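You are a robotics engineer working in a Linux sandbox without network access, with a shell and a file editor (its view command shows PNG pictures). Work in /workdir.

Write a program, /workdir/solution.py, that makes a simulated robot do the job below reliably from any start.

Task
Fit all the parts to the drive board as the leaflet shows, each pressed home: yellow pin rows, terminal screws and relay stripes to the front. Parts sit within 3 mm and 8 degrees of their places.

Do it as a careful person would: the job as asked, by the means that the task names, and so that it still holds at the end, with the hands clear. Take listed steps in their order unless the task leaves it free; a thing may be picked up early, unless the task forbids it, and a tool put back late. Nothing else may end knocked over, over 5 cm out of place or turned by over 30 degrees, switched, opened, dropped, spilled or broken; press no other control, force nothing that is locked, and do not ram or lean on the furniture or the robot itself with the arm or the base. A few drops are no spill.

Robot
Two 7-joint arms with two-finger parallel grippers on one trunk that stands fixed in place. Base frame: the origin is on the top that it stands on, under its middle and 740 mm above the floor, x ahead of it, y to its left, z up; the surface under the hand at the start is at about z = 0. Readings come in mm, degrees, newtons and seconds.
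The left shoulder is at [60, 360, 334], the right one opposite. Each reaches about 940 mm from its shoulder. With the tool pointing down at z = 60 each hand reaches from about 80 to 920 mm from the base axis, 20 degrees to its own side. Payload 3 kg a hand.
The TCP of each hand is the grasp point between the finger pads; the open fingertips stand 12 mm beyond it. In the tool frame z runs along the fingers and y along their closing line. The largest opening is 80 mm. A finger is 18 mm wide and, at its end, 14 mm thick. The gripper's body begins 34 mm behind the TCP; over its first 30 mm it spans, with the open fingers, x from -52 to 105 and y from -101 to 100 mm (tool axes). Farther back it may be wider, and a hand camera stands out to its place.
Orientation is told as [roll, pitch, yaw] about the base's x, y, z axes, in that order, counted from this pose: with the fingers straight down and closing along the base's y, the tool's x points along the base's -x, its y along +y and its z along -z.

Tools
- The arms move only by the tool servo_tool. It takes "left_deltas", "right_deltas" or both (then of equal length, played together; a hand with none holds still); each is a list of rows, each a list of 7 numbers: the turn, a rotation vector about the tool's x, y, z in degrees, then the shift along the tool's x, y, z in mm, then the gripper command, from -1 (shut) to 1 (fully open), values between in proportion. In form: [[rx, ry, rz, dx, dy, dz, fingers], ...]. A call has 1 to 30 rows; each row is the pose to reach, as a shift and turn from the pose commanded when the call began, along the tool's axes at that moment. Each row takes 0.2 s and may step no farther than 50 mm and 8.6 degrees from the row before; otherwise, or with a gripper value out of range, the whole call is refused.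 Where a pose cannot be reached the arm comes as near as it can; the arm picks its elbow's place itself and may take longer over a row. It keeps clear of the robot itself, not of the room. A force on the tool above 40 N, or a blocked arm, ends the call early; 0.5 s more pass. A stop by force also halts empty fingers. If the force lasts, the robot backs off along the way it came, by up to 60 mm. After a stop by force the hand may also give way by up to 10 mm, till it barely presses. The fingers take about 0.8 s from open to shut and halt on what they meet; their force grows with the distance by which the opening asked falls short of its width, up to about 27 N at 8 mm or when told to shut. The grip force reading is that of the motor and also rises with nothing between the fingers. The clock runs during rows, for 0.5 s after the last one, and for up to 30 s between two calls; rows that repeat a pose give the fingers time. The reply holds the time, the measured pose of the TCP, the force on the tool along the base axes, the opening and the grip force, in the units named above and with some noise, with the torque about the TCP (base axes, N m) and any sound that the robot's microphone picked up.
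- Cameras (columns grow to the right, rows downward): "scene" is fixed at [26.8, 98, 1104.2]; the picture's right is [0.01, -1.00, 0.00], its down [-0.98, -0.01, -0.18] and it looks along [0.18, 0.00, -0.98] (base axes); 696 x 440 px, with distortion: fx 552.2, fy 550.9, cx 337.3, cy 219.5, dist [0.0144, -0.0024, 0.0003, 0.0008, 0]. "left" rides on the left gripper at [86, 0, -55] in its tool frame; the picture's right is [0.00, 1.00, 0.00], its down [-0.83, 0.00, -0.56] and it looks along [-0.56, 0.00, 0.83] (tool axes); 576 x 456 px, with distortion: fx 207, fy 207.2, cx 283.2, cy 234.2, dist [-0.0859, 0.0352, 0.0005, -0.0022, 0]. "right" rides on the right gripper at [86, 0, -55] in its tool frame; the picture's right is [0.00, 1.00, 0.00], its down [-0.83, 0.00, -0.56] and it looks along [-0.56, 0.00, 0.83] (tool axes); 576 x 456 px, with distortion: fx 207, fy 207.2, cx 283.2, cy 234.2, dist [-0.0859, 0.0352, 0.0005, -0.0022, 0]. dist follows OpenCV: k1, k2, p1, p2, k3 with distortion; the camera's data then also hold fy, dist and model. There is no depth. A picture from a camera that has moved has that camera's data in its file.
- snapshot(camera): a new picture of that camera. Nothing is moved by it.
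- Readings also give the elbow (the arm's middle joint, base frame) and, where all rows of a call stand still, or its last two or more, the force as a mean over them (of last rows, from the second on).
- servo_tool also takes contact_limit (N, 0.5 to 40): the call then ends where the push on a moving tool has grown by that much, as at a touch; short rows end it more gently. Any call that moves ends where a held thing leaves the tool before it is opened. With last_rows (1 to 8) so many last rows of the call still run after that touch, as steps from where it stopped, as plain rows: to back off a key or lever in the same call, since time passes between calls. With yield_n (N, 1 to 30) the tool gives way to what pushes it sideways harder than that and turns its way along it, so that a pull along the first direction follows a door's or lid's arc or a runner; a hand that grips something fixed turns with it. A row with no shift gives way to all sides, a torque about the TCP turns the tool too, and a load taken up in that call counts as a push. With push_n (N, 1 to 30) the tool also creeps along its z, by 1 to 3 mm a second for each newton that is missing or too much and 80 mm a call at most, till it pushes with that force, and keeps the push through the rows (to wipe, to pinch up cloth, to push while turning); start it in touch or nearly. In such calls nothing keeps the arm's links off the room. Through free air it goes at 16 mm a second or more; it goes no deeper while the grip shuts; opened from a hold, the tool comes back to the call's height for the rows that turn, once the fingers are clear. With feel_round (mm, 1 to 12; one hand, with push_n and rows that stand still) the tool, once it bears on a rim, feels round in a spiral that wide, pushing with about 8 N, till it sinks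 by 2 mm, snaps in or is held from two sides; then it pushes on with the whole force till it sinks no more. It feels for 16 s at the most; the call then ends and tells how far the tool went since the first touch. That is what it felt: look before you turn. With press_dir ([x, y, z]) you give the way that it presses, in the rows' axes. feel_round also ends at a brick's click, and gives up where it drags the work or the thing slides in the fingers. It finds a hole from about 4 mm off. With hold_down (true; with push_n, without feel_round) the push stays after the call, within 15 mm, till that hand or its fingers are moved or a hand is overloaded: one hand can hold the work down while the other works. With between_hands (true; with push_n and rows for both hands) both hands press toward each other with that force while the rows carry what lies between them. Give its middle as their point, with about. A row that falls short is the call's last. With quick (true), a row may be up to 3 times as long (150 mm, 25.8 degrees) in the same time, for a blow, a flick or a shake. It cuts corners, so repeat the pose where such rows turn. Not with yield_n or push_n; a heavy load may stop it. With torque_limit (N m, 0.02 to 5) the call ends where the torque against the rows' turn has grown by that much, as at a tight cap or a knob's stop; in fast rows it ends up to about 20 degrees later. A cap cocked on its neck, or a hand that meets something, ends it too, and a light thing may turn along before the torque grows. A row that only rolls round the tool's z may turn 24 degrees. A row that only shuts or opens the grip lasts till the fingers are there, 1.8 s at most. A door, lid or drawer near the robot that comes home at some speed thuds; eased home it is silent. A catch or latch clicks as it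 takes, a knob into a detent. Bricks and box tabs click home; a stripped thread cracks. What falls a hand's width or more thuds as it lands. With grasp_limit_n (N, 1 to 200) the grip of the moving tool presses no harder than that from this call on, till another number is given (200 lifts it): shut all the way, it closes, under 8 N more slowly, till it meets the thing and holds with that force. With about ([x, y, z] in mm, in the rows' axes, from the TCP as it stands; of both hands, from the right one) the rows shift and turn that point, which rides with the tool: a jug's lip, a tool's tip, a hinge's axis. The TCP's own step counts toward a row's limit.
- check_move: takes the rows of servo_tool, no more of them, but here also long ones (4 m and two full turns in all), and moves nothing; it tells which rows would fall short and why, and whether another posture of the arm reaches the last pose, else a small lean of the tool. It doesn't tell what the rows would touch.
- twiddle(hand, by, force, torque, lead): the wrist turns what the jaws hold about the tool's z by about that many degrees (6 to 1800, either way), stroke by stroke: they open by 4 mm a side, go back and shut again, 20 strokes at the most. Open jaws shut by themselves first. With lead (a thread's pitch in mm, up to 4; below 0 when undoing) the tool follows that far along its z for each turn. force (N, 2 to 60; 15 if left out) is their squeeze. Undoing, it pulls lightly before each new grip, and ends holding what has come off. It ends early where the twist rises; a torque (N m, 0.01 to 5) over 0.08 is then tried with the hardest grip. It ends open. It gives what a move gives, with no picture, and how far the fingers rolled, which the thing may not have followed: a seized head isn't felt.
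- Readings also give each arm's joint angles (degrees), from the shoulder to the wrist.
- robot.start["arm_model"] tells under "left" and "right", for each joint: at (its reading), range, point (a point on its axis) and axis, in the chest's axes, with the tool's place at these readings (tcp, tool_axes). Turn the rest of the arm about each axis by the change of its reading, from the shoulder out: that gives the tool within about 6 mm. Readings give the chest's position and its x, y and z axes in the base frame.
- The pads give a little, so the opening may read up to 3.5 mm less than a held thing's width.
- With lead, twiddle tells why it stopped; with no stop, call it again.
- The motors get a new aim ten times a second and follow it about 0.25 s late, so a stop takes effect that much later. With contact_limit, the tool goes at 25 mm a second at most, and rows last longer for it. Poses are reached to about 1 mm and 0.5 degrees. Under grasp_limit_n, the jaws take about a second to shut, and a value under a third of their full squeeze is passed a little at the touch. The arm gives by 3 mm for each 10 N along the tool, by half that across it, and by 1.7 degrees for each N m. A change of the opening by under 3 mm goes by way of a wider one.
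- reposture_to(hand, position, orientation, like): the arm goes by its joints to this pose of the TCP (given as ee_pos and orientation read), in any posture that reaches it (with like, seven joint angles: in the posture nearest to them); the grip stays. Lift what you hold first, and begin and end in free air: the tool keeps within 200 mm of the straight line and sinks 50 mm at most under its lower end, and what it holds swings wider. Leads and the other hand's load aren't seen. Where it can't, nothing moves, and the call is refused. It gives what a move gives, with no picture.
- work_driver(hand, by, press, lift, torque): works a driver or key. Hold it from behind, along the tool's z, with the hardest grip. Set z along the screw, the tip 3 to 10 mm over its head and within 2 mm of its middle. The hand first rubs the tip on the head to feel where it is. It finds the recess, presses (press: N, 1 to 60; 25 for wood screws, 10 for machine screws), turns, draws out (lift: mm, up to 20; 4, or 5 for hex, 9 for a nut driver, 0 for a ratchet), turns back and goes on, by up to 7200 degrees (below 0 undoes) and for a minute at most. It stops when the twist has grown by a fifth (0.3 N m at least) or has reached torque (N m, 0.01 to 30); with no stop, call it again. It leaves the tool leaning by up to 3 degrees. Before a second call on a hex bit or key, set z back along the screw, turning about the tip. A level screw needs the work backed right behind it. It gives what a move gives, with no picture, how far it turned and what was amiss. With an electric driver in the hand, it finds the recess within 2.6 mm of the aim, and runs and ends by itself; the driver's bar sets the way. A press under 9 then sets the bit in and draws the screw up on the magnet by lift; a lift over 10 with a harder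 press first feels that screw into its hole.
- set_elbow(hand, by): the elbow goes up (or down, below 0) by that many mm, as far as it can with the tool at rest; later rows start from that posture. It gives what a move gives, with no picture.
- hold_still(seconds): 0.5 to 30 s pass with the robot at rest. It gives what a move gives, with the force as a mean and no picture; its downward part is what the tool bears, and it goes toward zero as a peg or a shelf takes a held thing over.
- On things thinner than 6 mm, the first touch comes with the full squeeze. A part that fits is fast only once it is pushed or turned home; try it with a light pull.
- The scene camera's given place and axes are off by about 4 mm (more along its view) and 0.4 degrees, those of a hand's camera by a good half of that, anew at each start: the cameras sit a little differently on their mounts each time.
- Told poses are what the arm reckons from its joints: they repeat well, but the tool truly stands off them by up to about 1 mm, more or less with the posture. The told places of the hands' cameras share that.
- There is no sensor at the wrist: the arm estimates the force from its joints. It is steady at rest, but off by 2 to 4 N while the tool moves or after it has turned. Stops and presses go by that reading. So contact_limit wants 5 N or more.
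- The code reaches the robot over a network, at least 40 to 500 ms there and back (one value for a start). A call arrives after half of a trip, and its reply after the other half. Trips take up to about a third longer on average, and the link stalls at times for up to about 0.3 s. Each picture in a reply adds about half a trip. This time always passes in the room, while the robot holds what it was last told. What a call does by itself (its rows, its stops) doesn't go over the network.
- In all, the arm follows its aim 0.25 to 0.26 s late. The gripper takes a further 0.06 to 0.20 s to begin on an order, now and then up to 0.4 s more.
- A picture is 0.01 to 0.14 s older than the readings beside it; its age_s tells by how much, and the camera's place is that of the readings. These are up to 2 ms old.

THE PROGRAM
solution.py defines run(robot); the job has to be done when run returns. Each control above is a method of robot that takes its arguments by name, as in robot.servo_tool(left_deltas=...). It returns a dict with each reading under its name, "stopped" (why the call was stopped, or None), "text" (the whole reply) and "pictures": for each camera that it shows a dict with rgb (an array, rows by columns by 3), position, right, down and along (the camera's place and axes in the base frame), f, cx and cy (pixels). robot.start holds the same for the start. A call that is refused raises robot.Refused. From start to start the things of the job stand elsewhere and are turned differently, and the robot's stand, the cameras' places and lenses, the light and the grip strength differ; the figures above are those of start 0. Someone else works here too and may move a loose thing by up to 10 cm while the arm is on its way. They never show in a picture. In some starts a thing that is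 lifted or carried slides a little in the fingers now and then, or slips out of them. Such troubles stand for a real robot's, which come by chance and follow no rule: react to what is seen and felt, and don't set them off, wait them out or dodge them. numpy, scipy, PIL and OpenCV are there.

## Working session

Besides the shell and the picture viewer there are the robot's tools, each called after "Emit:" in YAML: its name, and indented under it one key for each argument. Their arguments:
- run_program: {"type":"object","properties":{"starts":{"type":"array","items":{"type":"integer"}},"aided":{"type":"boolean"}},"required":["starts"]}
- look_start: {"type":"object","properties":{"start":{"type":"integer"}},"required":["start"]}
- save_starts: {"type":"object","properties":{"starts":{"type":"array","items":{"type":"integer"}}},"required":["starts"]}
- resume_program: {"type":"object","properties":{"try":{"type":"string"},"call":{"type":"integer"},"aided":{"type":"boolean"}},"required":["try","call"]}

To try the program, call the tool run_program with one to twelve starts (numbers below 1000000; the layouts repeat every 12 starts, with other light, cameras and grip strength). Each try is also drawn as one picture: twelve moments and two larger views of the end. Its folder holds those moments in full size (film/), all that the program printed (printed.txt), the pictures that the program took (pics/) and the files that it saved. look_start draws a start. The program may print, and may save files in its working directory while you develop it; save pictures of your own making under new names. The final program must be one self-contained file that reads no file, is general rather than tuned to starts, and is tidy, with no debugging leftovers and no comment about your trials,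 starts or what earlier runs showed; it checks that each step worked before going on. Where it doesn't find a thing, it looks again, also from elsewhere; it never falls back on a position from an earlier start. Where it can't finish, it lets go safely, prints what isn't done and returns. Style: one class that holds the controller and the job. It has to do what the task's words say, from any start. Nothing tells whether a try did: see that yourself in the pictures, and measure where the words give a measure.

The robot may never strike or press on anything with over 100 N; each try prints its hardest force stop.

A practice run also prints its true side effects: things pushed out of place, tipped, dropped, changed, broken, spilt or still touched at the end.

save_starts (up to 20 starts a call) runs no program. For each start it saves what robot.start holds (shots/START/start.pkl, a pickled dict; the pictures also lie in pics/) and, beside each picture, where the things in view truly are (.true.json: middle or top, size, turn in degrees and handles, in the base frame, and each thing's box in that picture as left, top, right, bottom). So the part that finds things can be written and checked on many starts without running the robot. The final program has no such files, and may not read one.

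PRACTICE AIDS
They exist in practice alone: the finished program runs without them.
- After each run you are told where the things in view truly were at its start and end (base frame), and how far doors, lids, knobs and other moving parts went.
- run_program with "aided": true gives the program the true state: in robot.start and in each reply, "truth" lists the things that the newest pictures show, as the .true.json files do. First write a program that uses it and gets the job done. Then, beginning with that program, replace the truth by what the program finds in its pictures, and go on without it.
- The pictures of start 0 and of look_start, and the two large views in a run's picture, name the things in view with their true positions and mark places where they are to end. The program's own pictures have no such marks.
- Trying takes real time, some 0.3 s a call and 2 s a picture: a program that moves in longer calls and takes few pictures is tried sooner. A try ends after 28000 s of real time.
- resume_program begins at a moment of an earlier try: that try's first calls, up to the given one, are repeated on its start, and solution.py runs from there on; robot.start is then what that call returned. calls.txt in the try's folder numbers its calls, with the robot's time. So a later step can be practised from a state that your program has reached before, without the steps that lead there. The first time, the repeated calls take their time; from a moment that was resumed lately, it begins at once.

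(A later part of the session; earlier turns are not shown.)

```bash
cd /workdir && cat src/c_board.py src/d_parts.py
```

```text
# ---------------------------------------------------------------- the drive board
# Its frame lies in the middle of its face, with x to the right and y to the back.

BOARD_HEIGHT = 21.5
BOARD_HALF = (112, 75)
LABELS = (  # the print on the board: text, x, y, width, height
    ('MOTOR A', -84.3, 43.5, 26.5, 4.1), ('MOTOR B', -44.6, 43.5, 26.3, 4.1), ('MOTOR C', -4.3, 43.5, 26.7, 4.1),
    ('DRIVER A', -84.05, -5.1, 27.8, 4.1), ('DRIVER B', -44.3, -5., 27.6, 4.1), ('DRIVER C', -4.1, -4.9, 27.6, 4.1),
    ('RELAY A', 42.1, 34.7, 24.7, 4.1), ('RELAY B', 41.9, -9.2, 24.4, 4.1), ('12 V IN', 89.5, 43.6, 19.1, 4.1),
    ('10 A', 89.7, 6.95, 11.6, 4.1), ('15 A', 89.65, -24.95, 11.6, 4.1), ('20 A', 89.4, -56.9, 11.9, 4.1),
    ('PROCESSOR', -65.85, -59.6, 28.6, 3.2), ('GYRO', -8.2, -55.85, 17., 4.1), ('RADIO', 42.05, -57.1, 18., 4.1),
    ('BALL', -91.5, -69.35, 16., 4.6), ('ROBOT', -70.5, -69.3, 22., 4.6), ('DRIVE', -49., -69.25, 18.2, 4.6),
    ('BOARD', -26.6, -69.25, 22., 4.6), ('REV C', -2.65, -69.2, 18.5, 4.6))
PRINT_STEP = .33
SOCKETS = [  # in the leaflet's order, with how deep the part goes in
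    Record(name=name, x=x, y=y, length=length, width=width, height=height, depth=depth)
    for name, places, length, width, height, depth in (
        ('white radio module', [(42, -42)], 28, 22, 8.5, 6),
        ('purple gyro module', [(-8, -42)], 20.5, 19.5, 8.5, 6),
        ('blue processor module', [(-66, -42)], 43, 27, 8.5, 6),
        ('red driver module', [(-84, 8), (-44, 8), (-4, 8)], 23, 17, 8.5, 6),
        ('yellow blade fuse', [(90, -46)], 21, 7.5, 8.5, 6.5),
        ('blue blade fuse', [(90, -14)], 21, 7.5, 8.5, 6.5),
        ('red blade fuse', [(90, 18)], 21, 7.5, 8.5, 6.5),
        ('orange terminal plug', [(90, 54)], 13, 11.6, 8.5, 8),
        ('green terminal plug', [(-84, 54), (-44, 54), (-4, 54)], 18, 11.6, 8.5, 8),
        ('black relay', [(42, 52), (42, 8)], 18, 25, 10.5, 9))
    for x, y in places]
SOCKET_BOXES = boxes_of([(s.x - s.length / 2, s.x + s.length / 2, s.y - s.width / 2, s.y + s.width / 2, 0, s.height)
                         for s in SOCKETS])
BOARD_BOXES = boxes_of([(-142, 142, -85, 85, -BOARD_HEIGHT, -15.5), (-112, 112, -75, 75, -1.6, 0),
                        (111, 127, -56, 56, -15.5, 3), (-127, -111, -56, 56, -15.5, 3)])


@functools.cache
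def print_of(text, width, height):
    """A label as it looks from above."""
    sheet = Image.new('L', (700, 120))
    ImageDraw.Draw(sheet).text((10, 10), text, 255, ImageFont.load_default(72), stroke_width=2)
    ink = np.array(sheet.crop(sheet.getbbox()), np.float32)
    size, rim = np.array(ink.shape[::-1]), 30
    grid = plane(np.eye(4), width / 2 + 1, height / 2 + 1, PRINT_STEP)[..., :2] / (width, -height)
    return sample(cv2.GaussianBlur(np.pad(ink, rim), None, 4), grid * size + (size - 1) / 2 + rim)


def peak_of(scores):
    """The best score of a map and its offset from the middle (rightward, upward), between the cells."""
    row, column = np.add(np.unravel_index(scores[1:-1, 1:-1].argmax(), np.subtract(scores.shape, 2)), 1)
    before, best, after = np.transpose([scores[row, column - 1:column + 2], scores[row - 1:row + 2, column]])
    between = np.clip((before - after) / np.minimum(before - 2 * best + after, -1e-6) / 2, -1, 1)
    return best[0], ((column, row) + between - np.array(scores.shape[::-1]) // 2) * (1, -1)


def find_labels(view, board, reach):
    """The labels that a view shows near their places: their spots on the board and the rays to them."""
    found = []
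    for text, x, y, width, height in LABELS:
        pixels = project(view, plane(board @ shift(x, y, 0), width / 2 + 1 + reach, height / 2 + 1 + reach, PRINT_STEP))
        patch = sample(view.rgb, pixels)[..., 0].astype(np.float32)
        score, offset = peak_of(cv2.matchTemplate(patch, print_of(text, width, height), cv2.TM_CCOEFF_NORMED))
        spot = board @ shift(*(x, y) + offset * PRINT_STEP, 0)
        if score > .62 and in_sight(view, project(view, plane(spot, width / 2 + 2, 4, 2))).all():
            found.append(((x, y, 0), sample(view.lens.rays, project(view, spot[:3, 3])[None, None])[0, 0]))
    return found


def calibration(views, board, reach):
    """Corrects an arm's frame and its camera's mount so that its views agree on the board's print.

    Returns both and the number of labels that agree.
    """
    found = [(view.told, *label) for view in views for label in find_labels(view, board, reach)]
    if not found:
        return np.eye(4), np.eye(4), 0
    told, spots, rays = (np.array(column) for column in zip(*found))
    doubt = np.array([.1, .1, 5, 30, 30, 2, .4, .4, .4, 3, 3, 3])

    def misses(x):
        cameras = nudge(x[:6]) @ inverse(board) @ told @ nudge(x[6:])
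        local = np.einsum('nij,ni->nj', cameras[:, :3, :3], spots - cameras[:, :3, 3])
        return local[:, :2] - rays[:, :2] * local[:, 2:]

    x = np.zeros(12)
    for spread in (reach, reach / 2, 2., 1., .5, .5):
        weights = 1 / (1 + dot(misses(x), misses(x))[:, None] / spread ** 2)
        x = least_squares(lambda x: np.r_[(misses(x) * weights).ravel() / .4, x / doubt], x).x
    agreed = (np.linalg.norm(misses(x), axis=1) < .8).sum()
    return board @ nudge(x[:6]) @ inverse(board), nudge(x[6:]), agreed


# ---------------------------------------------------------------- the parts
# A part's frame lies in the middle of its lower end and is turned like the board's when it is fitted.
# Its looks are rows of (colour, x0, x1, y0, y1, z0, z1).

COLOURS = dict(
    blue=(20, 62, 155), purple=(95, 42, 135), beige=(205, 190, 170), red=(175, 22, 20), yellow=(215, 168, 28),
    orange=(215, 100, 30), green=(68, 165, 78), black=(35, 34, 34), silver=(200, 198, 195), gold=(200, 165, 105))
PITCH = 2.54


def block(colour, x, y, length, width, z0, z1):
    return colour, x - length / 2, x + length / 2, y - width / 2, y + width / 2, z0, z1


def module(colour, length, rows, pins, *fittings):
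    looks = [block(colour, 0, 0, length, rows + PITCH, 8.5, 10.1)]
    for strip, y in (('yellow', -rows / 2), ('black', rows / 2)):
        looks += [block(strip, 0, y, pins * PITCH, 2.3, *heights) for heights in ((6, 8.5), (10.1, 10.9))]
        looks += [block('gold', (pin - (pins - 1) / 2) * PITCH, y, .7, .7, 0, 6) for pin in range(pins)]
    return looks + [block(*fitting) for fitting in fittings]


def plug(colour, poles):
    looks = [block(colour, 0, 0, poles * 5 - .2, 12, 8, 20), block(colour, 0, -1, poles * 5 - 1.6, 5, 0, 8),
             block(colour, 0, 2.5, poles * 5 - 4.6, 2, 0, 8)]
    for x in (np.arange(poles) - (poles - 1) / 2) * 5:
        looks += [block('silver', x, -6.3, 3, .8, 13.2, 16), block('black', x, 1.35, 3, 4.3, 20, 20.05),
                  block('silver', x, 2.3, 2.6, 1.4, 20, 20.1)]
    return looks


def fuse(colour):
    return [block(colour, 0, 0, 18.5, 3.9, 6.5, 17.2), block(colour, 0, 0, 18.5, 5.3, 17.2, 18.7),
            block('silver', -4.6, 0, 5.2, .6, 0, 6.5), block('silver', 4.6, 0, 5.2, .6, 0, 6.5)]


def relay():
    return [block('black', 0, 0, 15.2, 22.8, 9, 35), block('silver', 0, -8, 13.5, 4.8, 35, 35.1),
            block('silver', 0, 7.5, 6.3, .8, 0, 9), block('silver', 0, .5, 6.3, .8, 0, 9),
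            block('gold', -4.5, -7, .8, 4.8, 0, 9), block('gold', 4.5, -7, .8, 4.8, 0, 9)]


LOOKS = {
    'blue processor module': module('blue', 45, 22.86, 16, ('black', 2, 0, 9, 9, 10.1, 11.5),
                                    ('silver', -19.4, 0, 7.4, 9, 10.1, 13), ('silver', -9, 3.9, 3.7, 3.4, 10.1, 11.3)),
    'purple gyro module': module('purple', 21, 15.24, 7, ('black', -4, 0, 4.1, 4.6, 10.1, 11)),
    'white radio module': module('beige', 30, 17.78, 10, ('silver', -5, 0, 16, 12.2, 10.1, 12.5)),
    'red driver module': module('red', 20.6, 12.7, 8, ('silver', -2, 0, 9, 9, 10.1, 12.7),
                                *[('silver', 2 * fin - 2, 0, 1, 9, 12.7, 22.3) for fin in range(-2, 3)],
                                ('silver', 7.2, 0, 2.7, 2.7, 10.1, 11.4)),
    'yellow blade fuse': fuse('yellow'), 'blue blade fuse': fuse('blue'), 'red blade fuse': fuse('red'),
    'orange terminal plug': plug('orange', 2), 'green terminal plug': plug('green', 3), 'black relay': relay()}


def spread_directions(count):
    height = 1 - (2 * np.arange(count) + 1) / count
    angle = np.arange(count) * np.pi * (3 - np.sqrt(5))
    return np.column_stack([np.sqrt(1 - height ** 2) * f(angle) for f in (np.cos, np.sin)] + [height])


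SIGHTS = spread_directions(150)


@functools.cache
def model_of(name):
    """A part's blocks, and spots on its surface with the area that each shows from every side."""
    looks = LOOKS[name]
    spans = np.array([row[1:] for row in looks], np.float32).reshape(-1, 3, 2)
    low, high = spans[..., 0], spans[..., 1]
    model = Record(name=name, low=low, high=high, middle=(low.min(0) + high.max(0)) / 2,
                   colours=np.array([list(COLOURS).index(row[0]) for row in looks]),
                   corners=(low + high)[:, None] / 2 + CORNERS * (high - low)[:, None] / 2)
    model.radius = np.linalg.norm(model.corners - model.middle, axis=-1).max()
    model.boxes = boxes_of(np.c_[low.min(0), high.max(0)])
    spots = []
    for index, axis, side in itertools.product(range(len(looks)), range(3), (-1, 1)):
        size = high[index] - low[index]
        counts = np.where(np.arange(3) == axis, 1, np.ceil(size / (model.radius / 6.5))).astype(int)
        shares = (np.indices(counts).reshape(3, -1).T + .5) / counts
        shares[:, axis] = .5 + .51 * side
        area = size.prod() / size[axis] / len(shares)
        if np.median(size) > 1 and area > .5:
            spots += [(low[index] + share * size, side * area * np.eye(3)[axis], index) for share in shares]
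    spots, normals, owners = (np.array(column) for column in zip(*spots))
    shown = np.maximum(SIGHTS @ normals.T, 0)
    for index in set(owners):
        enter, leave = ray_spans(spots, SIGHTS[:, None], low[index], high[index])
        shown[enter < leave] = 0
    seen = shown.any(0)
    model.spots, model.shown = spots[seen].astype(np.float32), shown[:, seen].astype(np.float32)
    model.spot_colours = model.colours[owners[seen]]
    return model
```

```bash
cd /workdir && cat src/e_vision.py
```

```text
# ---------------------------------------------------------------- telling colours apart

HUE_BINS, LIGHT_BINS = 72, 12
HUE_STEP, LIGHT_STEP, DARK = .02, .28, 30.


def hue_of(rgb):
    red, green, blue = np.moveaxis(np.asarray(rgb, np.float32), -1, 0)
    light = red + green + blue + DARK
    return (red - green) / light, ((red + green) / 2 - blue) / light, np.log(light / DARK)


def colour_bins(rgb):
    a, b, light = hue_of(rgb)
    index = (a / HUE_STEP + HUE_BINS / 2, b / HUE_STEP + HUE_BINS / 2, light / LIGHT_STEP)
    return np.ravel_multi_index([i.astype(int) for i in index], (HUE_BINS, HUE_BINS, LIGHT_BINS), mode='clip')


@functools.cache
def colour_chances():
    """For each of the parts' colours, the chance of every colour bin, from deep shade to full light."""
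    a, b, light = np.indices((HUE_BINS, HUE_BINS, LIGHT_BINS)) + .5
    a, b, total = (a - HUE_BINS / 2) * HUE_STEP, (b - HUE_BINS / 2) * HUE_STEP, DARK * np.expm1(light * LIGHT_STEP)
    chances = []
    for rgb in COLOURS.values():
        gain = total / sum(rgb)
        mean_a, mean_b, _ = hue_of(gain[..., None] * rgb)
        spread = .025 + .13 * np.hypot(mean_a, mean_b) + 1 / (total + DARK)
        beyond = np.maximum(np.abs(np.log(gain / .45)) - .9, 0) / .4
        chance = np.exp(-((a - mean_a) ** 2 + (b - mean_b) ** 2) / spread ** 2 / 2 - beyond ** 2 / 2) / spread ** 2
        chances.append(chance.ravel() / chance.sum())
    return np.array(chances, np.float32)


def colour_evidence(rgb, surroundings):
    """For each of the parts' colours, how much likelier every pixel is that colour than its surroundings."""
    counts = np.bincount(colour_bins(surroundings), minlength=HUE_BINS ** 2 * LIGHT_BINS).astype(np.float32)
    counts = ndimage.gaussian_filter(counts.reshape(HUE_BINS, HUE_BINS, LIGHT_BINS), (1, 1, .8)).ravel()
    bins, rare = colour_bins(rgb), 3e-5
    return np.clip(np.log((colour_chances()[:, bins] + rare) / (counts[bins] / (counts.sum() + 1) + 2 * rare)), -2, 2)


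# ---------------------------------------------------------------- finding a part's pose

PATCH_STEP = .42


def cast(patch, pose, low, high, depth):
    """Draws boxes of a frame into the patch's depths; returns the number of the face at each pixel, or -1."""
    to_boxes = (inverse(pose) @ patch.pose).astype(np.float32)
    corners = carry(inverse(to_boxes), (low + high)[:, None] / 2 + CORNERS * (high - low)[:, None] / 2)
    pixels = corners[..., :2] / np.maximum(corners[..., 2:], 1e-3) * patch.focal + patch.half
    frames = np.clip(np.c_[pixels.min(1), pixels.max(1) + 1], 0, len(depth)).astype(int)
    inverted = 1 / (np.tensordot(to_boxes[:3, :3], patch.rays, 1) + np.float32(1e-9))
    low, high = ((bound - to_boxes[:3, 3]).astype(np.float32)[..., None, None] for bound in (low, high))
    faces = np.full(depth.shape, -1)
    for index, (x0, y0, x1, y1) in enumerate(frames):
        if x0 < x1 and y0 < y1:
            a, b = low[index] * inverted[:, y0:y1, x0:x1], high[index] * inverted[:, y0:y1, x0:x1]
            enters = np.minimum(a, b)
            enter = enters.max(0)
            hit = (enter < np.minimum(np.maximum(a, b).min(0), depth[y0:y1, x0:x1])) & (enter > 0)
            np.copyto(depth[y0:y1, x0:x1], enter, where=hit)
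            np.copyto(faces[y0:y1, x0:x1], 3 * index + np.where(enters[2] == enter, 2, enters[1] == enter), where=hit)
    return faces


def patch_of(view, middle, radius, others):
    """What a view shows round a point, as if the camera were aimed at it, with the depth of known boxes."""
    along = middle - view.pose[:3, 3]
    distance, half = np.linalg.norm(along), int(radius / PATCH_STEP)
    right = unit(np.cross(view.pose[:3, :3] @ (.3, 1, 0), along))
    patch = Record(pose=view.pose.copy(), half=half, focal=distance / PATCH_STEP)
    patch.pose[:3, :3] = np.column_stack([right, np.cross(unit(along), right), unit(along)])
    rows, columns = (np.indices((2 * half + 1,) * 2) - half) / patch.focal
    patch.rays = np.array([columns, rows, np.ones_like(rows)], np.float32)
    pixels = project(view, carry(patch.pose, np.moveaxis(patch.rays, 0, -1)))
    patch.rgb = cv2.remap(view.rgb, pixels.astype(np.float32), None, cv2.INTER_CUBIC, borderMode=cv2.BORDER_REPLICATE)
    patch.valid = in_sight(view, pixels)
    patch.tone = np.sqrt(patch.rgb + np.float32(12))
    patch.softness = max(.5, .7 / np.linalg.norm(pixels[half, half] - pixels[half, half + 1]))
    wide = project(view, carry(patch.pose, np.moveaxis(patch.rays[:, ::2, ::2], 0, -1) * (1.5, 1.5, 1)))
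    ring = (np.hypot(rows, columns)[::2, ::2] * patch.focal > .55 * half) & in_sight(view, wide)
    patch.evidence = colour_evidence(blurred(patch.rgb, .7), sample(view.rgb, wide)[ring]) * patch.valid
    patch.depth = np.full(rows.shape, 1e4, np.float32)
    patch.regions = np.zeros(rows.shape, int)
    for pose, size in zip(*others):
        faces = cast(patch, pose, -size[None], size[None], patch.depth)
        patch.regions[faces >= 0] = faces[faces >= 0] + patch.regions.max() + 1
    patch.regions = np.unique(patch.regions, return_inverse=True)[1].reshape(rows.shape)
    return patch


def blurred(image, spread):
    return cv2.GaussianBlur(image, None, spread)


def colour_scores(model, rotations, middles, patches, maps):
    """For many poses of a part, the evidence of its colours where it would be seen."""
    scores, spots = 0., (model.spots - model.middle).T
    for patch, evidence in zip(patches, maps):
        axes, away = patch.pose[:3, :3].astype(np.float32), (middles - patch.pose[:3, 3]).astype(np.float32)
        local = (axes.T @ rotations) @ spots + (away @ axes)[..., None]
        scale = np.float32(patch.focal) / local[:, 2]
        column, row = (np.clip(local[:, i] * scale + (patch.half + .5), 0, 2 * patch.half).astype(int) for i in (0, 1))
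        pixel = row * len(patch.depth) + column
        sight = (np.einsum('nij,ni->nj', rotations, away) @ SIGHTS.T).argmin(1)
        shown = model.shown[sight] * (local[:, 2] < patch.depth.take(pixel) + 2)
        scores = scores + dot(shown, evidence.take(model.spot_colours * patch.depth.size + pixel))
    return scores / len(patches)


def likely_poses(model, patches, middle, random, count=5):
    """The poses near a point that best explain the colours seen, found among all ways to lie."""
    rests = [np.eye(4)] + [turn(axis, angle) for axis, angle in ((X, 90), (X, -90), (Y, 90), (Y, -90), (X, 180))]
    rotations = np.array([(turn(Z, yaw) @ rest)[:3, :3] for rest in rests for yaw in range(0, 360, 15)])
    rotations = np.concatenate([rotations, Rotation.random(160, random).as_matrix()]).astype(np.float32)
    middles = np.tile(middle, (len(rotations), 1))
    for stage, (reach, swing, kept) in enumerate(((2, 10, 100), (1.2, 7, 40), (.8, 4, 20), (.4, 2.5, count))):
        maps = [np.array([blurred(layer, reach / PATCH_STEP * .6) for layer in patch.evidence]) for patch in patches]
        if stage == 0:
            spots = middle + random.uniform(-8, 8, (600, 3))
            scores = colour_scores(model, rotations[random.integers(len(rotations), size=600)], spots, patches, maps)
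            middles[:] = np.median(spots[np.argsort(-scores)[:12]], 0)
        tries = max(4, 500 // len(rotations))
        for _ in range(4):
            steps = random.normal(size=(len(rotations), tries, 6)) * random.uniform(.3, 1, (len(rotations), tries, 1))
            steps[:, 0] = 0
            turns = Rotation.from_rotvec(steps.reshape(-1, 6)[:, :3] * swing, degrees=True).as_matrix()
            rotations = turns.astype(np.float32) @ rotations.repeat(tries, 0)
            middles = (middles[:, None] + steps[..., 3:] * reach).reshape(-1, 3)
            scores = colour_scores(model, rotations, middles, patches, maps)
            best = scores.reshape(-1, tries).argmax(1) + np.arange(0, len(scores), tries)
            rotations, middles, scores = rotations[best], middles[best], scores[best]
        order = np.argsort(-scores)
        alike = np.einsum('aij,bij->ab', rotations[order], rotations[order]) > 1 + 2 * np.cos(np.radians(20))
        order = order[~np.tril(alike, -1).any(1)][:kept]
        rotations, middles = rotations[order], middles[order]
    poses = np.tile(np.eye(4), (len(middles), 1, 1))
    poses[:, :3, :3], poses[:, :3, 3] = rotations, middles - rotations @ model.middle
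    return poses


def painted(patch, regions):
    """The patch as it would look with these regions, each in the smoothly changing tone that it shows."""
    cell, count = 5, regions.max() + 1
    rims = cv2.morphologyEx(regions.astype(np.uint8), cv2.MORPH_GRADIENT, np.ones((3, 3), np.uint8)) > 0
    cells = np.arange(len(regions)) // cell
    size = cells[-1] + 1
    slots = ((cells[:, None] * size + cells) * count + regions).ravel()
    weights = (np.where(rims, .15, 1.) * patch.valid + 1e-4).ravel()
    sums = [np.bincount(slots, weights * values, size * size * count) for values in (*patch.tone.reshape(-1, 3).T, 1)]
    sums = [blurred(layer.reshape(size, size, count).astype(np.float32), 1.3).ravel()[slots] for layer in sums]
    return (np.stack(sums[:3], -1) / sums[3][:, None]).reshape(patch.tone.shape)


def drawn(model, pose, patch):
    """The part's colour at each pixel (or -1), the depths, and the patch's regions with the part in it."""
    depth = patch.depth + np.float32(1.5)
    faces = cast(patch, pose, model.low, model.high, depth)
    kinds = np.unique(model.colours, return_inverse=True)[1]
    regions = np.where(faces < 0, patch.regions, patch.regions.max() + 1 + 3 * kinds[faces // 3] + faces % 3)
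    return np.where(faces < 0, -1, model.colours[faces // 3]), depth, regions


def aligned(model, pose, patches, spreads=(2.2,) * 3 + (1.3,) * 4 + (.7,) * 4, doubt=(30,) * 3 + (10,) * 3):
    """Moves a pose till the part's edges lie on those seen. The doubt holds it back, along the part's axes."""
    moved, hold = np.zeros(6), np.diag(1 / np.square(doubt))
    for spread in spreads:
        curvature, slope = hold.copy(), -hold @ moved
        for patch in patches:
            colours, depth, regions = drawn(model, pose, patch)
            guess = blurred(painted(patch, regions), np.hypot(spread, patch.softness))
            window = np.ones((2 * int(spread + patch.softness + .8) + 1,) * 2, np.uint8)
            nearest = cv2.erode(np.where(colours < 0, np.float32(1e5), depth), window)
            used = (nearest < cv2.erode(patch.depth, window) + 1.5) & patch.valid
            if used.sum() < 50:
                continue
            miss = (blurred(patch.tone, spread) - guess)[used]
            across, down = (cv2.Sobel(guess, -1, *way, scale=1 / 8)[used] for way in ((1, 0), (0, 1)))
            rays, distance = patch.rays[:, used].T, nearest[used][:, None]
            to_part = shift(-model.middle) @ inverse(pose) @ patch.pose
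            pull = np.stack([-across, -down, across * rays[:, :1] + down * rays[:, 1:2]], -1)
            pull = (pull * (patch.focal / distance)[..., None]) @ to_part[:3, :3].T
            arms = np.radians(carry(to_part, rays * distance))[:, None]
            rates = np.concatenate([np.cross(arms, pull), pull], -1)
            squares = dot(miss, miss)
            weights = 1 / (squares + 4 * np.median(squares) + .5 * (dot(across, across) + dot(down, down)) + .01)
            weighted = (rates * weights[:, None, None] / 30).reshape(-1, 6).T
            curvature += weighted @ rates.reshape(-1, 6)
            slope += weighted @ miss.ravel() * 1.6
        step = np.linalg.solve(curvature, slope)
        step /= max(1, np.abs(step / (5, 5, 5, 1, 1, 1)).max())
        moved += step
        pose = pose @ shift(model.middle) @ nudge(step) @ shift(-model.middle)
    return pose


def judged(model, pose, patches):
    """How well a pose explains the patches: by its edges, by its colours, and both together."""
    edges = colour = area = 0.
    for patch in patches:
        colours, _, regions = drawn(model, pose, patch)
        seen = blurred(patch.tone, .7)
        misses = [seen - blurred(painted(patch, r), np.hypot(.7, patch.softness)) for r in (patch.regions, regions)]
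        without, with_part = (np.log(dot(miss, miss) + .3) for miss in misses)
        edges += (without - with_part)[patch.valid].sum()
        shown = (colours >= 0) & patch.valid
        colour += np.take_along_axis(patch.evidence, colours[None], 0)[0][shown].sum()
        area += shown.sum()
    return Record(model=model, pose=pose, edges=edges / (area + 50), colour=colour / (area + 50),
                  score=(edges + colour) * PATCH_STEP ** 2 / len(patches))
```

```bash
cd /workdir && cat src/f_room.py src/h_motion.py
```

```text
# ---------------------------------------------------------------- the table and what stands on it

MAP_STEP = 4.
TALLEST = 280
PAD_HEIGHT = 14.5


def table_cells(height, step=MAP_STEP):
    """A level grid of points over all that the arms can reach."""
    return plane(shift(400, 100, height), 520, 900, step)


def disc(width, step=MAP_STEP):
    return cv2.getStructuringElement(cv2.MORPH_ELLIPSE, (int(width / step) | 1,) * 2)


def opened(mask, width, step=MAP_STEP):
    """The mask without what is narrower than a width."""
    return cv2.morphologyEx(mask.astype(np.uint8), cv2.MORPH_OPEN, disc(width, step)) > 0


def closed(mask, width, step=MAP_STEP):
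    return ~opened(~mask, width, step)


def pieces(mask):
    """The connected pieces of a mask, the largest first."""
    labels, count = ndimage.label(mask)
    return [labels == k + 1 for k in np.argsort(-np.bincount(labels.ravel())[1:])]


def rectangle(points):
    """The pose and the half sizes of the least level rectangle round some points, its long side along x."""
    (x, y), size, angle = cv2.minAreaRect(points[:, :2].astype(np.float32))
    return shift(x, y, 0) @ turn(Z, angle + 90 * (size[0] < size[1])), np.sort(size)[::-1] / 2


def block_over(points, top, rim=0.):
    pose, (x, y) = rectangle(points)
    return boxes_of([(-x - rim, x + rim, -y - rim, y + rim, 0, top)], pose)


def masked(view, boxes, spheres=()):
    """The view without what some boxes and the arms' spheres hide."""
    eye, rays = view.pose[:3, 3], unit(view.lens.rays[2::4, 2::4] @ view.pose[:3, :3].T)
    hidden = np.isfinite(ray_reach(eye, rays, boxes))
    for centres in spheres:
        tangents = np.sqrt(np.abs(dot(centres - eye, centres - eye) - (SPHERE_RADIUS + 6) ** 2))
        hidden |= (rays @ (centres - eye).T > tangents).any(-1)
    hidden = cv2.resize(hidden.astype(np.float32), view.lens.size) > 0
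    return Record(**{**vars(view), 'clear': view.clear * ~hidden})


def tints(view):
    """How blue, how green and how light each pixel is."""
    a, b, light = hue_of(blurred(view.rgb.astype(np.float32), 1.))
    return -a - b, b / 2 - .75 * a, light


def share(views, pictures, points, unseen=0.):
    """At each point of a grid, the mean of the pictures that show it, near ones weighing more."""
    total, weight = 1e-12 * unseen, 1e-12
    for view, picture in zip(views, pictures):
        pixels = project(view, points)
        near = in_sight(view, pixels) / dot(points - view.pose[:3, 3], points - view.pose[:3, 3])
        total, weight = total + near * sample(picture.astype(np.float32), pixels), weight + near
    return total / weight


def table_tints(views):
    """The views' tints, told from the table's, which is the bluest of the large pale surfaces that a camera sees."""
    blue, green, light = np.stack([tints(view) for view in views], 1)
    pale = (np.abs(green) < .045) & (blue < .24) & (light > 1.7) & np.array([view.clear > 0 for view in views])
    for hand in {view.hand for view in views}:
        own = np.array([view.hand == hand for view in views])
        table = pale[own] & (blue[own] > np.percentile(blue[own][pale[own]], 92) - .05)
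        blue[own] -= np.median(blue[own][table])
        green[own] -= np.median(green[own][table])
    return zip(blue, green, light)


def table_pictures(views):
    """Where each view shows the bare table."""
    pictures = []
    for blue, green, light in table_tints(views):
        alike = (blue > -.055) & (blue < .13) & (np.abs(blurred(green, 1.5)) < .022)
        even = cv2.morphologyEx(light, cv2.MORPH_GRADIENT, disc(3, 1)) < .22
        pictures.append(opened(alike & even, 7, 1))
    return pictures


def find_walls(views):
    """The table, and walls just beyond its far edge and its ends."""
    cells = table_cells(0)
    table = opened(share(views, table_pictures(views), cells) > .5, 30)
    xs, ys = cells[0, table.sum(0) * MAP_STEP > 50, 0], cells[table.sum(1) * MAP_STEP > 100, 0, 1]
    far, left, right = xs.max(initial=650) + 8, ys.max(initial=520) + 18, ys.min(initial=-760) - 18
    return boxes_of([(-900, 1500, -1500, 1500, -200, 0), (far, 1500, -1500, 1500, 0, 2000),
                     (-900, 1500, left, 1500, 0, 2000), (-900, 1500, -1500, right, 0, 2000)])


def find_board(views):
    """The rough pose of the one green face of the board's size, or None."""
    cells = table_cells(BOARD_HEIGHT)
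    green = share(views, [tints(view)[1] > .08 for view in views], cells) > .5
    for piece in pieces(opened(closed(green, 24), 60)):
        pose, half = rectangle(cells[piece])
        if np.abs(half - BOARD_HALF).max() < 12:
            return shift(0, 0, BOARD_HEIGHT) @ pose @ turn(Z, 180 * (pose[0, 1] < 0))
    return None


def find_pads(views):
    """The pink foam pads."""
    pictures = [(green < -.018) & (green > -.13) & (blue < -.04) & (blue > -.45) for blue, green, _ in table_tints(views)]
    cells, pads = table_cells(PAD_HEIGHT), []
    for piece in pieces(opened(closed(share(views, pictures, cells) > .4, 30), 100)):
        near = plane(shift(cells[piece].mean(0)), 130, 130, 1.)
        pink = share(views, pictures, near)
        pink = opened(closed(opened(pink > .65 * np.median(pink[70:190, 70:190]), 9, 1), 40, 1), 40, 1)
        pads += [block_over(near[piece], PAD_HEIGHT, -1.) for piece in pieces(pink)[:1]]
    return joined(*pads)


def covered(cells, boxes, rim):
    """Which points of a grid lie within a rim of some boxes."""
    return (sphere_gaps(cells, rim, boxes) <= 0).any(-1)


def blocks_over(points, top):
    """Boxes that cover a patch of points closely."""
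    pose, half = rectangle(points)
    local = carry(inverse(pose), points)[:, :2]
    if np.linalg.norm(local[:, None] - CORNERS[::2, :2] * half, axis=-1).min(0).max() < 70:
        return block_over(points, top, 2)
    return joined(blocks_over(points[local[:, 0] < 0], top), blocks_over(points[local[:, 0] >= 0], top))


def lean_of(views, details, foot):
    """How far the front of a wide thing leans back for each mm of height: where the views agree on its print."""
    front = table_cells(0)[foot.any(1), foot.argmax(1)[foot.any(1)]]
    leans, heights = np.arange(0, .6, .04), np.arange(30., 200, 4)[:, None, None]
    agreement = [np.mean(share(views, details, front + heights * (Z + lean * X)) ** 2) for lean in leans]
    return leans[np.argmax(agreement)] if max(agreement) > 1.3 * np.median(agreement) else 0.


def find_clutter(views, known):
    """Boxes, layer on layer, round whatever else hides the table from the views and is larger than a part."""
    views = [masked(view, known) for view in views]
    pictures, cells, layer = table_pictures(views), table_cells(1), 40
    details = [blurred(light, 1.) - blurred(light, 6.) for _, _, light in map(tints, views)]

    def hidden(height):
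        return share(views, pictures, table_cells(height), unseen=height == 0) < .27

    table = cells[opened(share(views, pictures, cells) > .5, 30)]
    on_table = ((cells >= table.min(0) - (0, 100, 0)) & (cells <= table.max(0) + (300, 100, 0))).all(-1)
    feet = hidden(0) & on_table & ~covered(cells, known, 20)
    standing = ndimage.binary_propagation(opened(feet, 38) & hidden(layer), mask=opened(feet, 38))
    wide = [foot for foot in pieces(opened(standing, 100)) if foot.any(1).sum() * MAP_STEP > 350]
    wide, boxes = [(foot, lean_of(views, details, foot)) for foot in wide], []
    for height in range(0, TALLEST, layer):
        if height > layer:
            standing &= closed(hidden(height), 30)
        for foot, lean in wide:
            edge = ndimage.binary_dilation(foot, iterations=8) & feet
            standing &= ~edge | (edge.cumsum(1) * MAP_STEP > .9 * lean * height)
        boxes += [blocks_over(cells[piece], height + layer) for piece in pieces(opened(standing, 10))]
    return joined(*boxes)


# ---------------------------------------------------------------- the controller and the job

PARKED = np.array([0., -15., 0., 85., 0., 110., 0.])
JOINT_REACH = np.radians([800., 800., 550., 550., 280., 280., 130.])  # how far a degree of each joint moves the hand
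FREE_AIR = 52.  # the gap that the hand keeps when the arm goes by its joints
BODY_GAP = 38.  # the gap that the robot keeps to itself


class Setback(Exception):
    """A step that could not be done as planned."""


class Assembler:
    """Finds the parts and fits them, with one arm at work at a time while the other is parked."""

    def __init__(self, robot):
        self.robot, self.reading = robot, robot.start
        self.random = np.random.default_rng(0)
        self.arms = [Record(name=hand, frame=np.eye(4), mount=np.eye(4), calibrated=False, offsets=[],
                            opening=self.reading[hand + '_grip_width'], held=None,
                            lens=lens_of(robot.start['pictures'][hand])) for hand in HANDS]
        for self.arm in self.arms:
            self.arm.aim, self.arm.rest = self.tool(), self.joints()
        self.fixed = joined(FIXED_PARTS, boxes_of([(-45, 45, -30, 30, -50, 10)],
                                                  camera_pose(robot.start['pictures']['scene'])))
        self.walls = self.clutter = self.supports = NO_BOXES
        self.board = None
        self.things = []

    # ------------------------------------------------------------ readings and clearances

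    def tool(self):
        """The measured pose of the working hand."""
        pose = shift(np.array(self.reading[self.arm.name + '_ee_pos']))
        angles = self.reading[self.arm.name + '_orientation']
        pose[:3, :3] = Rotation.from_euler('xyz', angles, degrees=True).as_matrix()
        return self.arm.frame @ pose @ DOWN

    def joints(self):
        return np.array(self.reading[self.arm.name + '_joint angles'], float)

    def width(self):
        return self.reading[self.arm.name + '_grip_width']

    def obstacles(self, *but):
        """All that stands in the room, but for some things."""
        return joined(self.fixed, self.walls, self.clutter, self.supports,
                      *[thing.boxes for thing in self.things if not any(thing is other for other in but)])

    def riding(self):
        """The working hand with what it holds, in the tool's frame."""
        held = self.arm.held
        hand = hand_boxes(round(max(self.arm.opening, self.width())))
        return joined(hand, placed(held.pose, held.model.boxes)) if held else hand

    def slack(self, arm, joints):
        """For N postures, the room that an arm's links have beyond their margins."""
        other = self.arms[arm is self.arms[0]]
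        other_tool, other_centres = (a[0] for a in arm_shape(other.name, other.rest))
        tools, centres = arm_shape(arm.name, joints)
        links = centres[:, SPHERE_LINK >= 1], SPHERE_RADIUS[SPHERE_LINK >= 1]
        body = joined(placed(other_tool, HAND_BODY), ARM_FEET)
        to_body = np.min([sphere_gaps(*links, body).min((1, 2)), tool_gap(tools, HAND_BODY, body, 60) + 12,
                          spheres_gap(*links, other_centres, SPHERE_RADIUS), own_gap(tools, centres),
                          hand_to_spheres(tools, HAND_BODY, other_centres, SPHERE_RADIUS)], 0)
        to_room = sphere_gaps(*links, joined(self.fixed, self.walls, self.clutter, self.supports)).min((1, 2))
        return np.minimum(to_body - BODY_GAP, to_room - 14)

    def ease(self, arm, joints, poses):
        """For N postures, how easily the arm follows the tool through some poses, and the postures it ends in.

        The ease is below zero where it can't follow.
        """
        track, keeps_up = followed(arm.name, joints, between(poses, 20., 7.))
        slack = self.slack(arm, track.reshape(-1, 7)).reshape(len(joints), -1).min(1)
        return np.where(keeps_up, np.minimum(slack, joint_room(track).min((1, 2)) - 1), -99), track[:, -1]

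    def postures_at(self, arm, pose):
        """The postures in which an arm can hold a pose and the effort of each, the easiest first."""
        joints = postures(arm.name, pose)
        joints = joints[::len(joints) // 60 + 1]
        ease = np.minimum(self.slack(arm, joints), joint_room(joints).min(1)) if len(joints) else np.zeros(0)
        joints, ease = joints[ease > 0], ease[ease > 0]
        effort = strain(joints, ease) + .25 * np.linalg.norm(joints - self.reading[arm.name + '_joint angles'], axis=1)
        return joints[np.argsort(effort)], np.sort(effort)

    def effort(self, arm, pose):
        return self.postures_at(arm, pose)[1].min(initial=np.inf)

    def postures_for(self, arm, poses):
        """The postures from which an arm can pass through some poses and the strain of each, the easiest first."""
        ends = self.postures_at(arm, poses[-1])[0]
        ends = np.concatenate([ends[:3], ends[3:30:3]])
        if not len(ends):
            return ends, np.zeros(0)
        ease, joints = self.ease(arm, ends, [poses[-1], *poses[::-1]])
        joints, strains = joints[ease > 0], strain(ends, ease)[ease > 0]
        return joints[np.argsort(strains)], np.sort(strains)

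    def in_free_air(self, pose, riding):
        """Poses near a given one at which the hand is well clear of everything, the nearest first."""
        ways = unit(np.array([Z, Z - pose[:3, 2], *[Z + turn(Z, angle)[:3, 0] * lean
                                                    for lean in (.7, 2) for angle in range(0, 360, 45)]]))
        lengths = np.arange(0, 250, 8.)
        tools = np.array([shift(way * length) @ pose for way in ways for length in lengths])
        gaps = tool_gap(tools, riding, self.obstacles(), FREE_AIR + 1).reshape(len(ways), -1)
        usable = (gaps > FREE_AIR) & (np.minimum.accumulate(gaps, 1) >= np.minimum(gaps[:, :1] - .5, 5))
        ends = sorted((row.argmax() + 2 * (k > 0), k * len(lengths) + row.argmax())
                      for k, row in enumerate(usable) if row.any())
        return [tools[index] for _, index in ends[:1 if gaps[0, 0] > FREE_AIR else 4]]

    # ------------------------------------------------------------ moving

    def slide(self, *goals, step=30., rest=0, **options):
        """Moves the tool along straight lines. With a contact limit, it tells whether the tool met something."""
        arm = self.arm
        poses = list(between([arm.aim, *(goals or [arm.aim])], step, 6.))
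        poses += poses[-1:] * rest
        for first in range(0, len(poses), 28):
            moves = inverse(arm.aim) @ poses[first:first + 28]
            rows = np.array([[*rotation_vector(move), *move[:3, 3], min(arm.opening / 40 - 1, 1)] for move in moves])
            self.reading = self.robot.servo_tool(**{arm.name + '_deltas': rows.tolist()}, **options)
            arm.aim = self.tool() if self.reading['stopped'] else arm.aim @ moves[-1]
            if self.reading['stopped']:
                if 'contact_limit' not in options:
                    raise Setback(f"the {arm.name} arm stopped: {self.reading['stopped']}")
                return True
        return False

    def is_clear(self, way):
        """Whether the hand keeps a gap along a way, which may be narrow only toward a narrow end."""
        tools = np.array([way[0], *between(way, 6., 3.)])
        gaps = tool_gap(tools, self.riding(), self.obstacles(), 12)
        steps = np.arange(len(gaps))
        return (gaps >= np.minimum(np.minimum(gaps[0] + steps, gaps[-1] + steps[::-1]) - 2, 10)).all()

    def go(self, *poses):
        """Brings the tool to the first of some poses, in a posture from which it can follow the others."""
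        arm, goal = self.arm, poses[0]
        heights = max(arm.aim[2, 3], goal[2, 3]) + np.array([0, 25, 60])
        ways = [[arm.aim, goal]] + [[arm.aim, *[shift(0, 0, z - end[2, 3]) @ end for end in (arm.aim, goal)], goal]
                                    for z in heights]
        way = next(filter(self.is_clear, ways), None)
        present = np.inf
        if way:
            ease, end = self.ease(arm, self.joints()[None], [*way, *poses[1:]])
            present = strain(end, ease)[0] if ease[0] > 0 else np.inf
        if present > 45 and self.go_round(poses, easier_than=present - 35):
            way = [arm.aim, goal] if max(difference(arm.aim, goal)) > 2 else [arm.aim]
        elif present == np.inf:
            raise Setback(f'the {arm.name} arm finds no way there')
        if way[1:]:
            self.slide(*way[1:])
        for _ in range(2):
            if max(difference(arm.aim, self.tool())) < 2:
                return
            arm.aim = self.tool()
            if max(difference(arm.aim, goal)) < 10:
                self.slide(goal)
            else:
                break
        raise Setback(f'the {arm.name} arm fell short')

    def go_round(self, poses, easier_than):
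        """Brings the arm by its joints to free air near the first of some poses, if that suits them better."""
        for entry in self.in_free_air(poses[0], self.riding()):
            joints, strains = self.postures_for(self.arm, [entry, *poses])
            if any(self.swing(posture) for posture in joints[strains < easier_than][:2]):
                return True
        return False

    def swing(self, posture):
        """Brings the arm to a posture through free air; tells whether there was a way."""
        arm = self.arm
        present = self.ease(arm, self.joints()[None], [arm.aim, arm.aim])[0][0]
        for exit_ in self.in_free_air(arm.aim, self.riding()):
            (ease,), (last,) = self.ease(arm, self.joints()[None], [arm.aim, exit_])
            if ease >= min(present, 0) - 5:
                break
        else:
            return False
        route = self.route(last, posture)
        if route and difference(arm.aim, exit_)[0] > 1:
            self.slide(exit_)
        for node in route:
            count = int(np.abs((node - last)[:6]).max() // 70) + 1
            for joints in np.linspace(last, node, count + 1)[1:]:
                pose = arm_shape(arm.name, joints)[0][0] @ DOWN
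                angles = Rotation.from_matrix(pose[:3, :3]).as_euler('xyz', degrees=True)
                try:
                    self.reading = self.robot.reposture_to(hand=arm.name, position=pose[:3, 3].tolist(),
                                                           orientation=angles.tolist(), like=joints.tolist())
                except self.robot.Refused as refusal:
                    raise Setback(f'the {arm.name} arm did not move: {refusal}') from None
                arm.aim = self.tool() if self.reading['stopped'] else arm.frame @ pose @ DOWN
                if self.reading['stopped']:
                    raise Setback(f"the {arm.name} arm stopped: {self.reading['stopped']}")
            last = node
        return bool(route)

    def route(self, start, goal):
        """Postures that lead from one to another in straight moves of the joints; none if no way is found."""
        riding, obstacles, ends = self.riding(), self.obstacles(), np.array([start, goal])

        def room(joints, gap):
            tools = arm_shape(self.arm.name, joints)[0]
            return np.min([self.slack(self.arm, joints) - 8, tool_gap(tools, riding, obstacles, gap + 1) - gap,
                           -100 * tools[:, 2, 2]], 0)

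        def free(a, b):
            way = np.linspace(a, b, int(np.linalg.norm((b - a) * JOINT_REACH) / 15) + 2)
            away = np.linalg.norm((way[:, None] - ends) * JOINT_REACH, axis=-1)
            allowed = np.minimum(0, (tight + away / 25).min(1))
            return all((room(way[::every], 40) >= allowed[::every]).all() for every in (8, 1))

        tight = np.minimum(room(ends, 40), 0) - 1
        if free(start, goal):
            return [goal]
        trees = [[[start]], [[goal]]]
        for attempt in range(300):
            mine, other = trees[attempt % 2], trees[1 - attempt % 2]
            aim = self.random.dirichlet((1, 1, 1)) @ [start, goal, PARKED]
            aim = np.clip(aim + self.random.normal(size=7) * min(50, 5 + attempt / 3), JOINT_LOW + 8, JOINT_HIGH - 8)
            branch = min(mine, key=lambda way: np.linalg.norm((way[-1] - aim) * JOINT_REACH))
            nodes = branch[-1] + np.outer((1, .5, .2), aim - branch[-1])
            node = next((node for node in nodes[room(nodes, FREE_AIR) > 0] if free(branch[-1], node)), None)
            if node is None:
                continue
            mine.append(branch + [node])
            twin = min(other, key=lambda way: np.linalg.norm((way[-1] - node) * JOINT_REACH))
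            if free(node, twin[-1]):
                way, short, at = (mine[-1] + twin[::-1])[::-1 if attempt % 2 else 1], [], 0
                while at < len(way) - 1:
                    at = next(k for k in range(len(way) - 1, at, -1) if k == at + 1 or free(way[at], way[k]))
                    short.append(way[at])
                return short
        return []

    def park(self):
        if np.abs(self.joints() - PARKED).max() > 15 and not self.swing(PARKED):
            raise Setback(f'the {self.arm.name} arm finds no way to its parking place')
        self.arm.rest = self.joints()

    def use(self, arm):
        if arm is not self.arm:
            self.park()
            self.arm = arm
```

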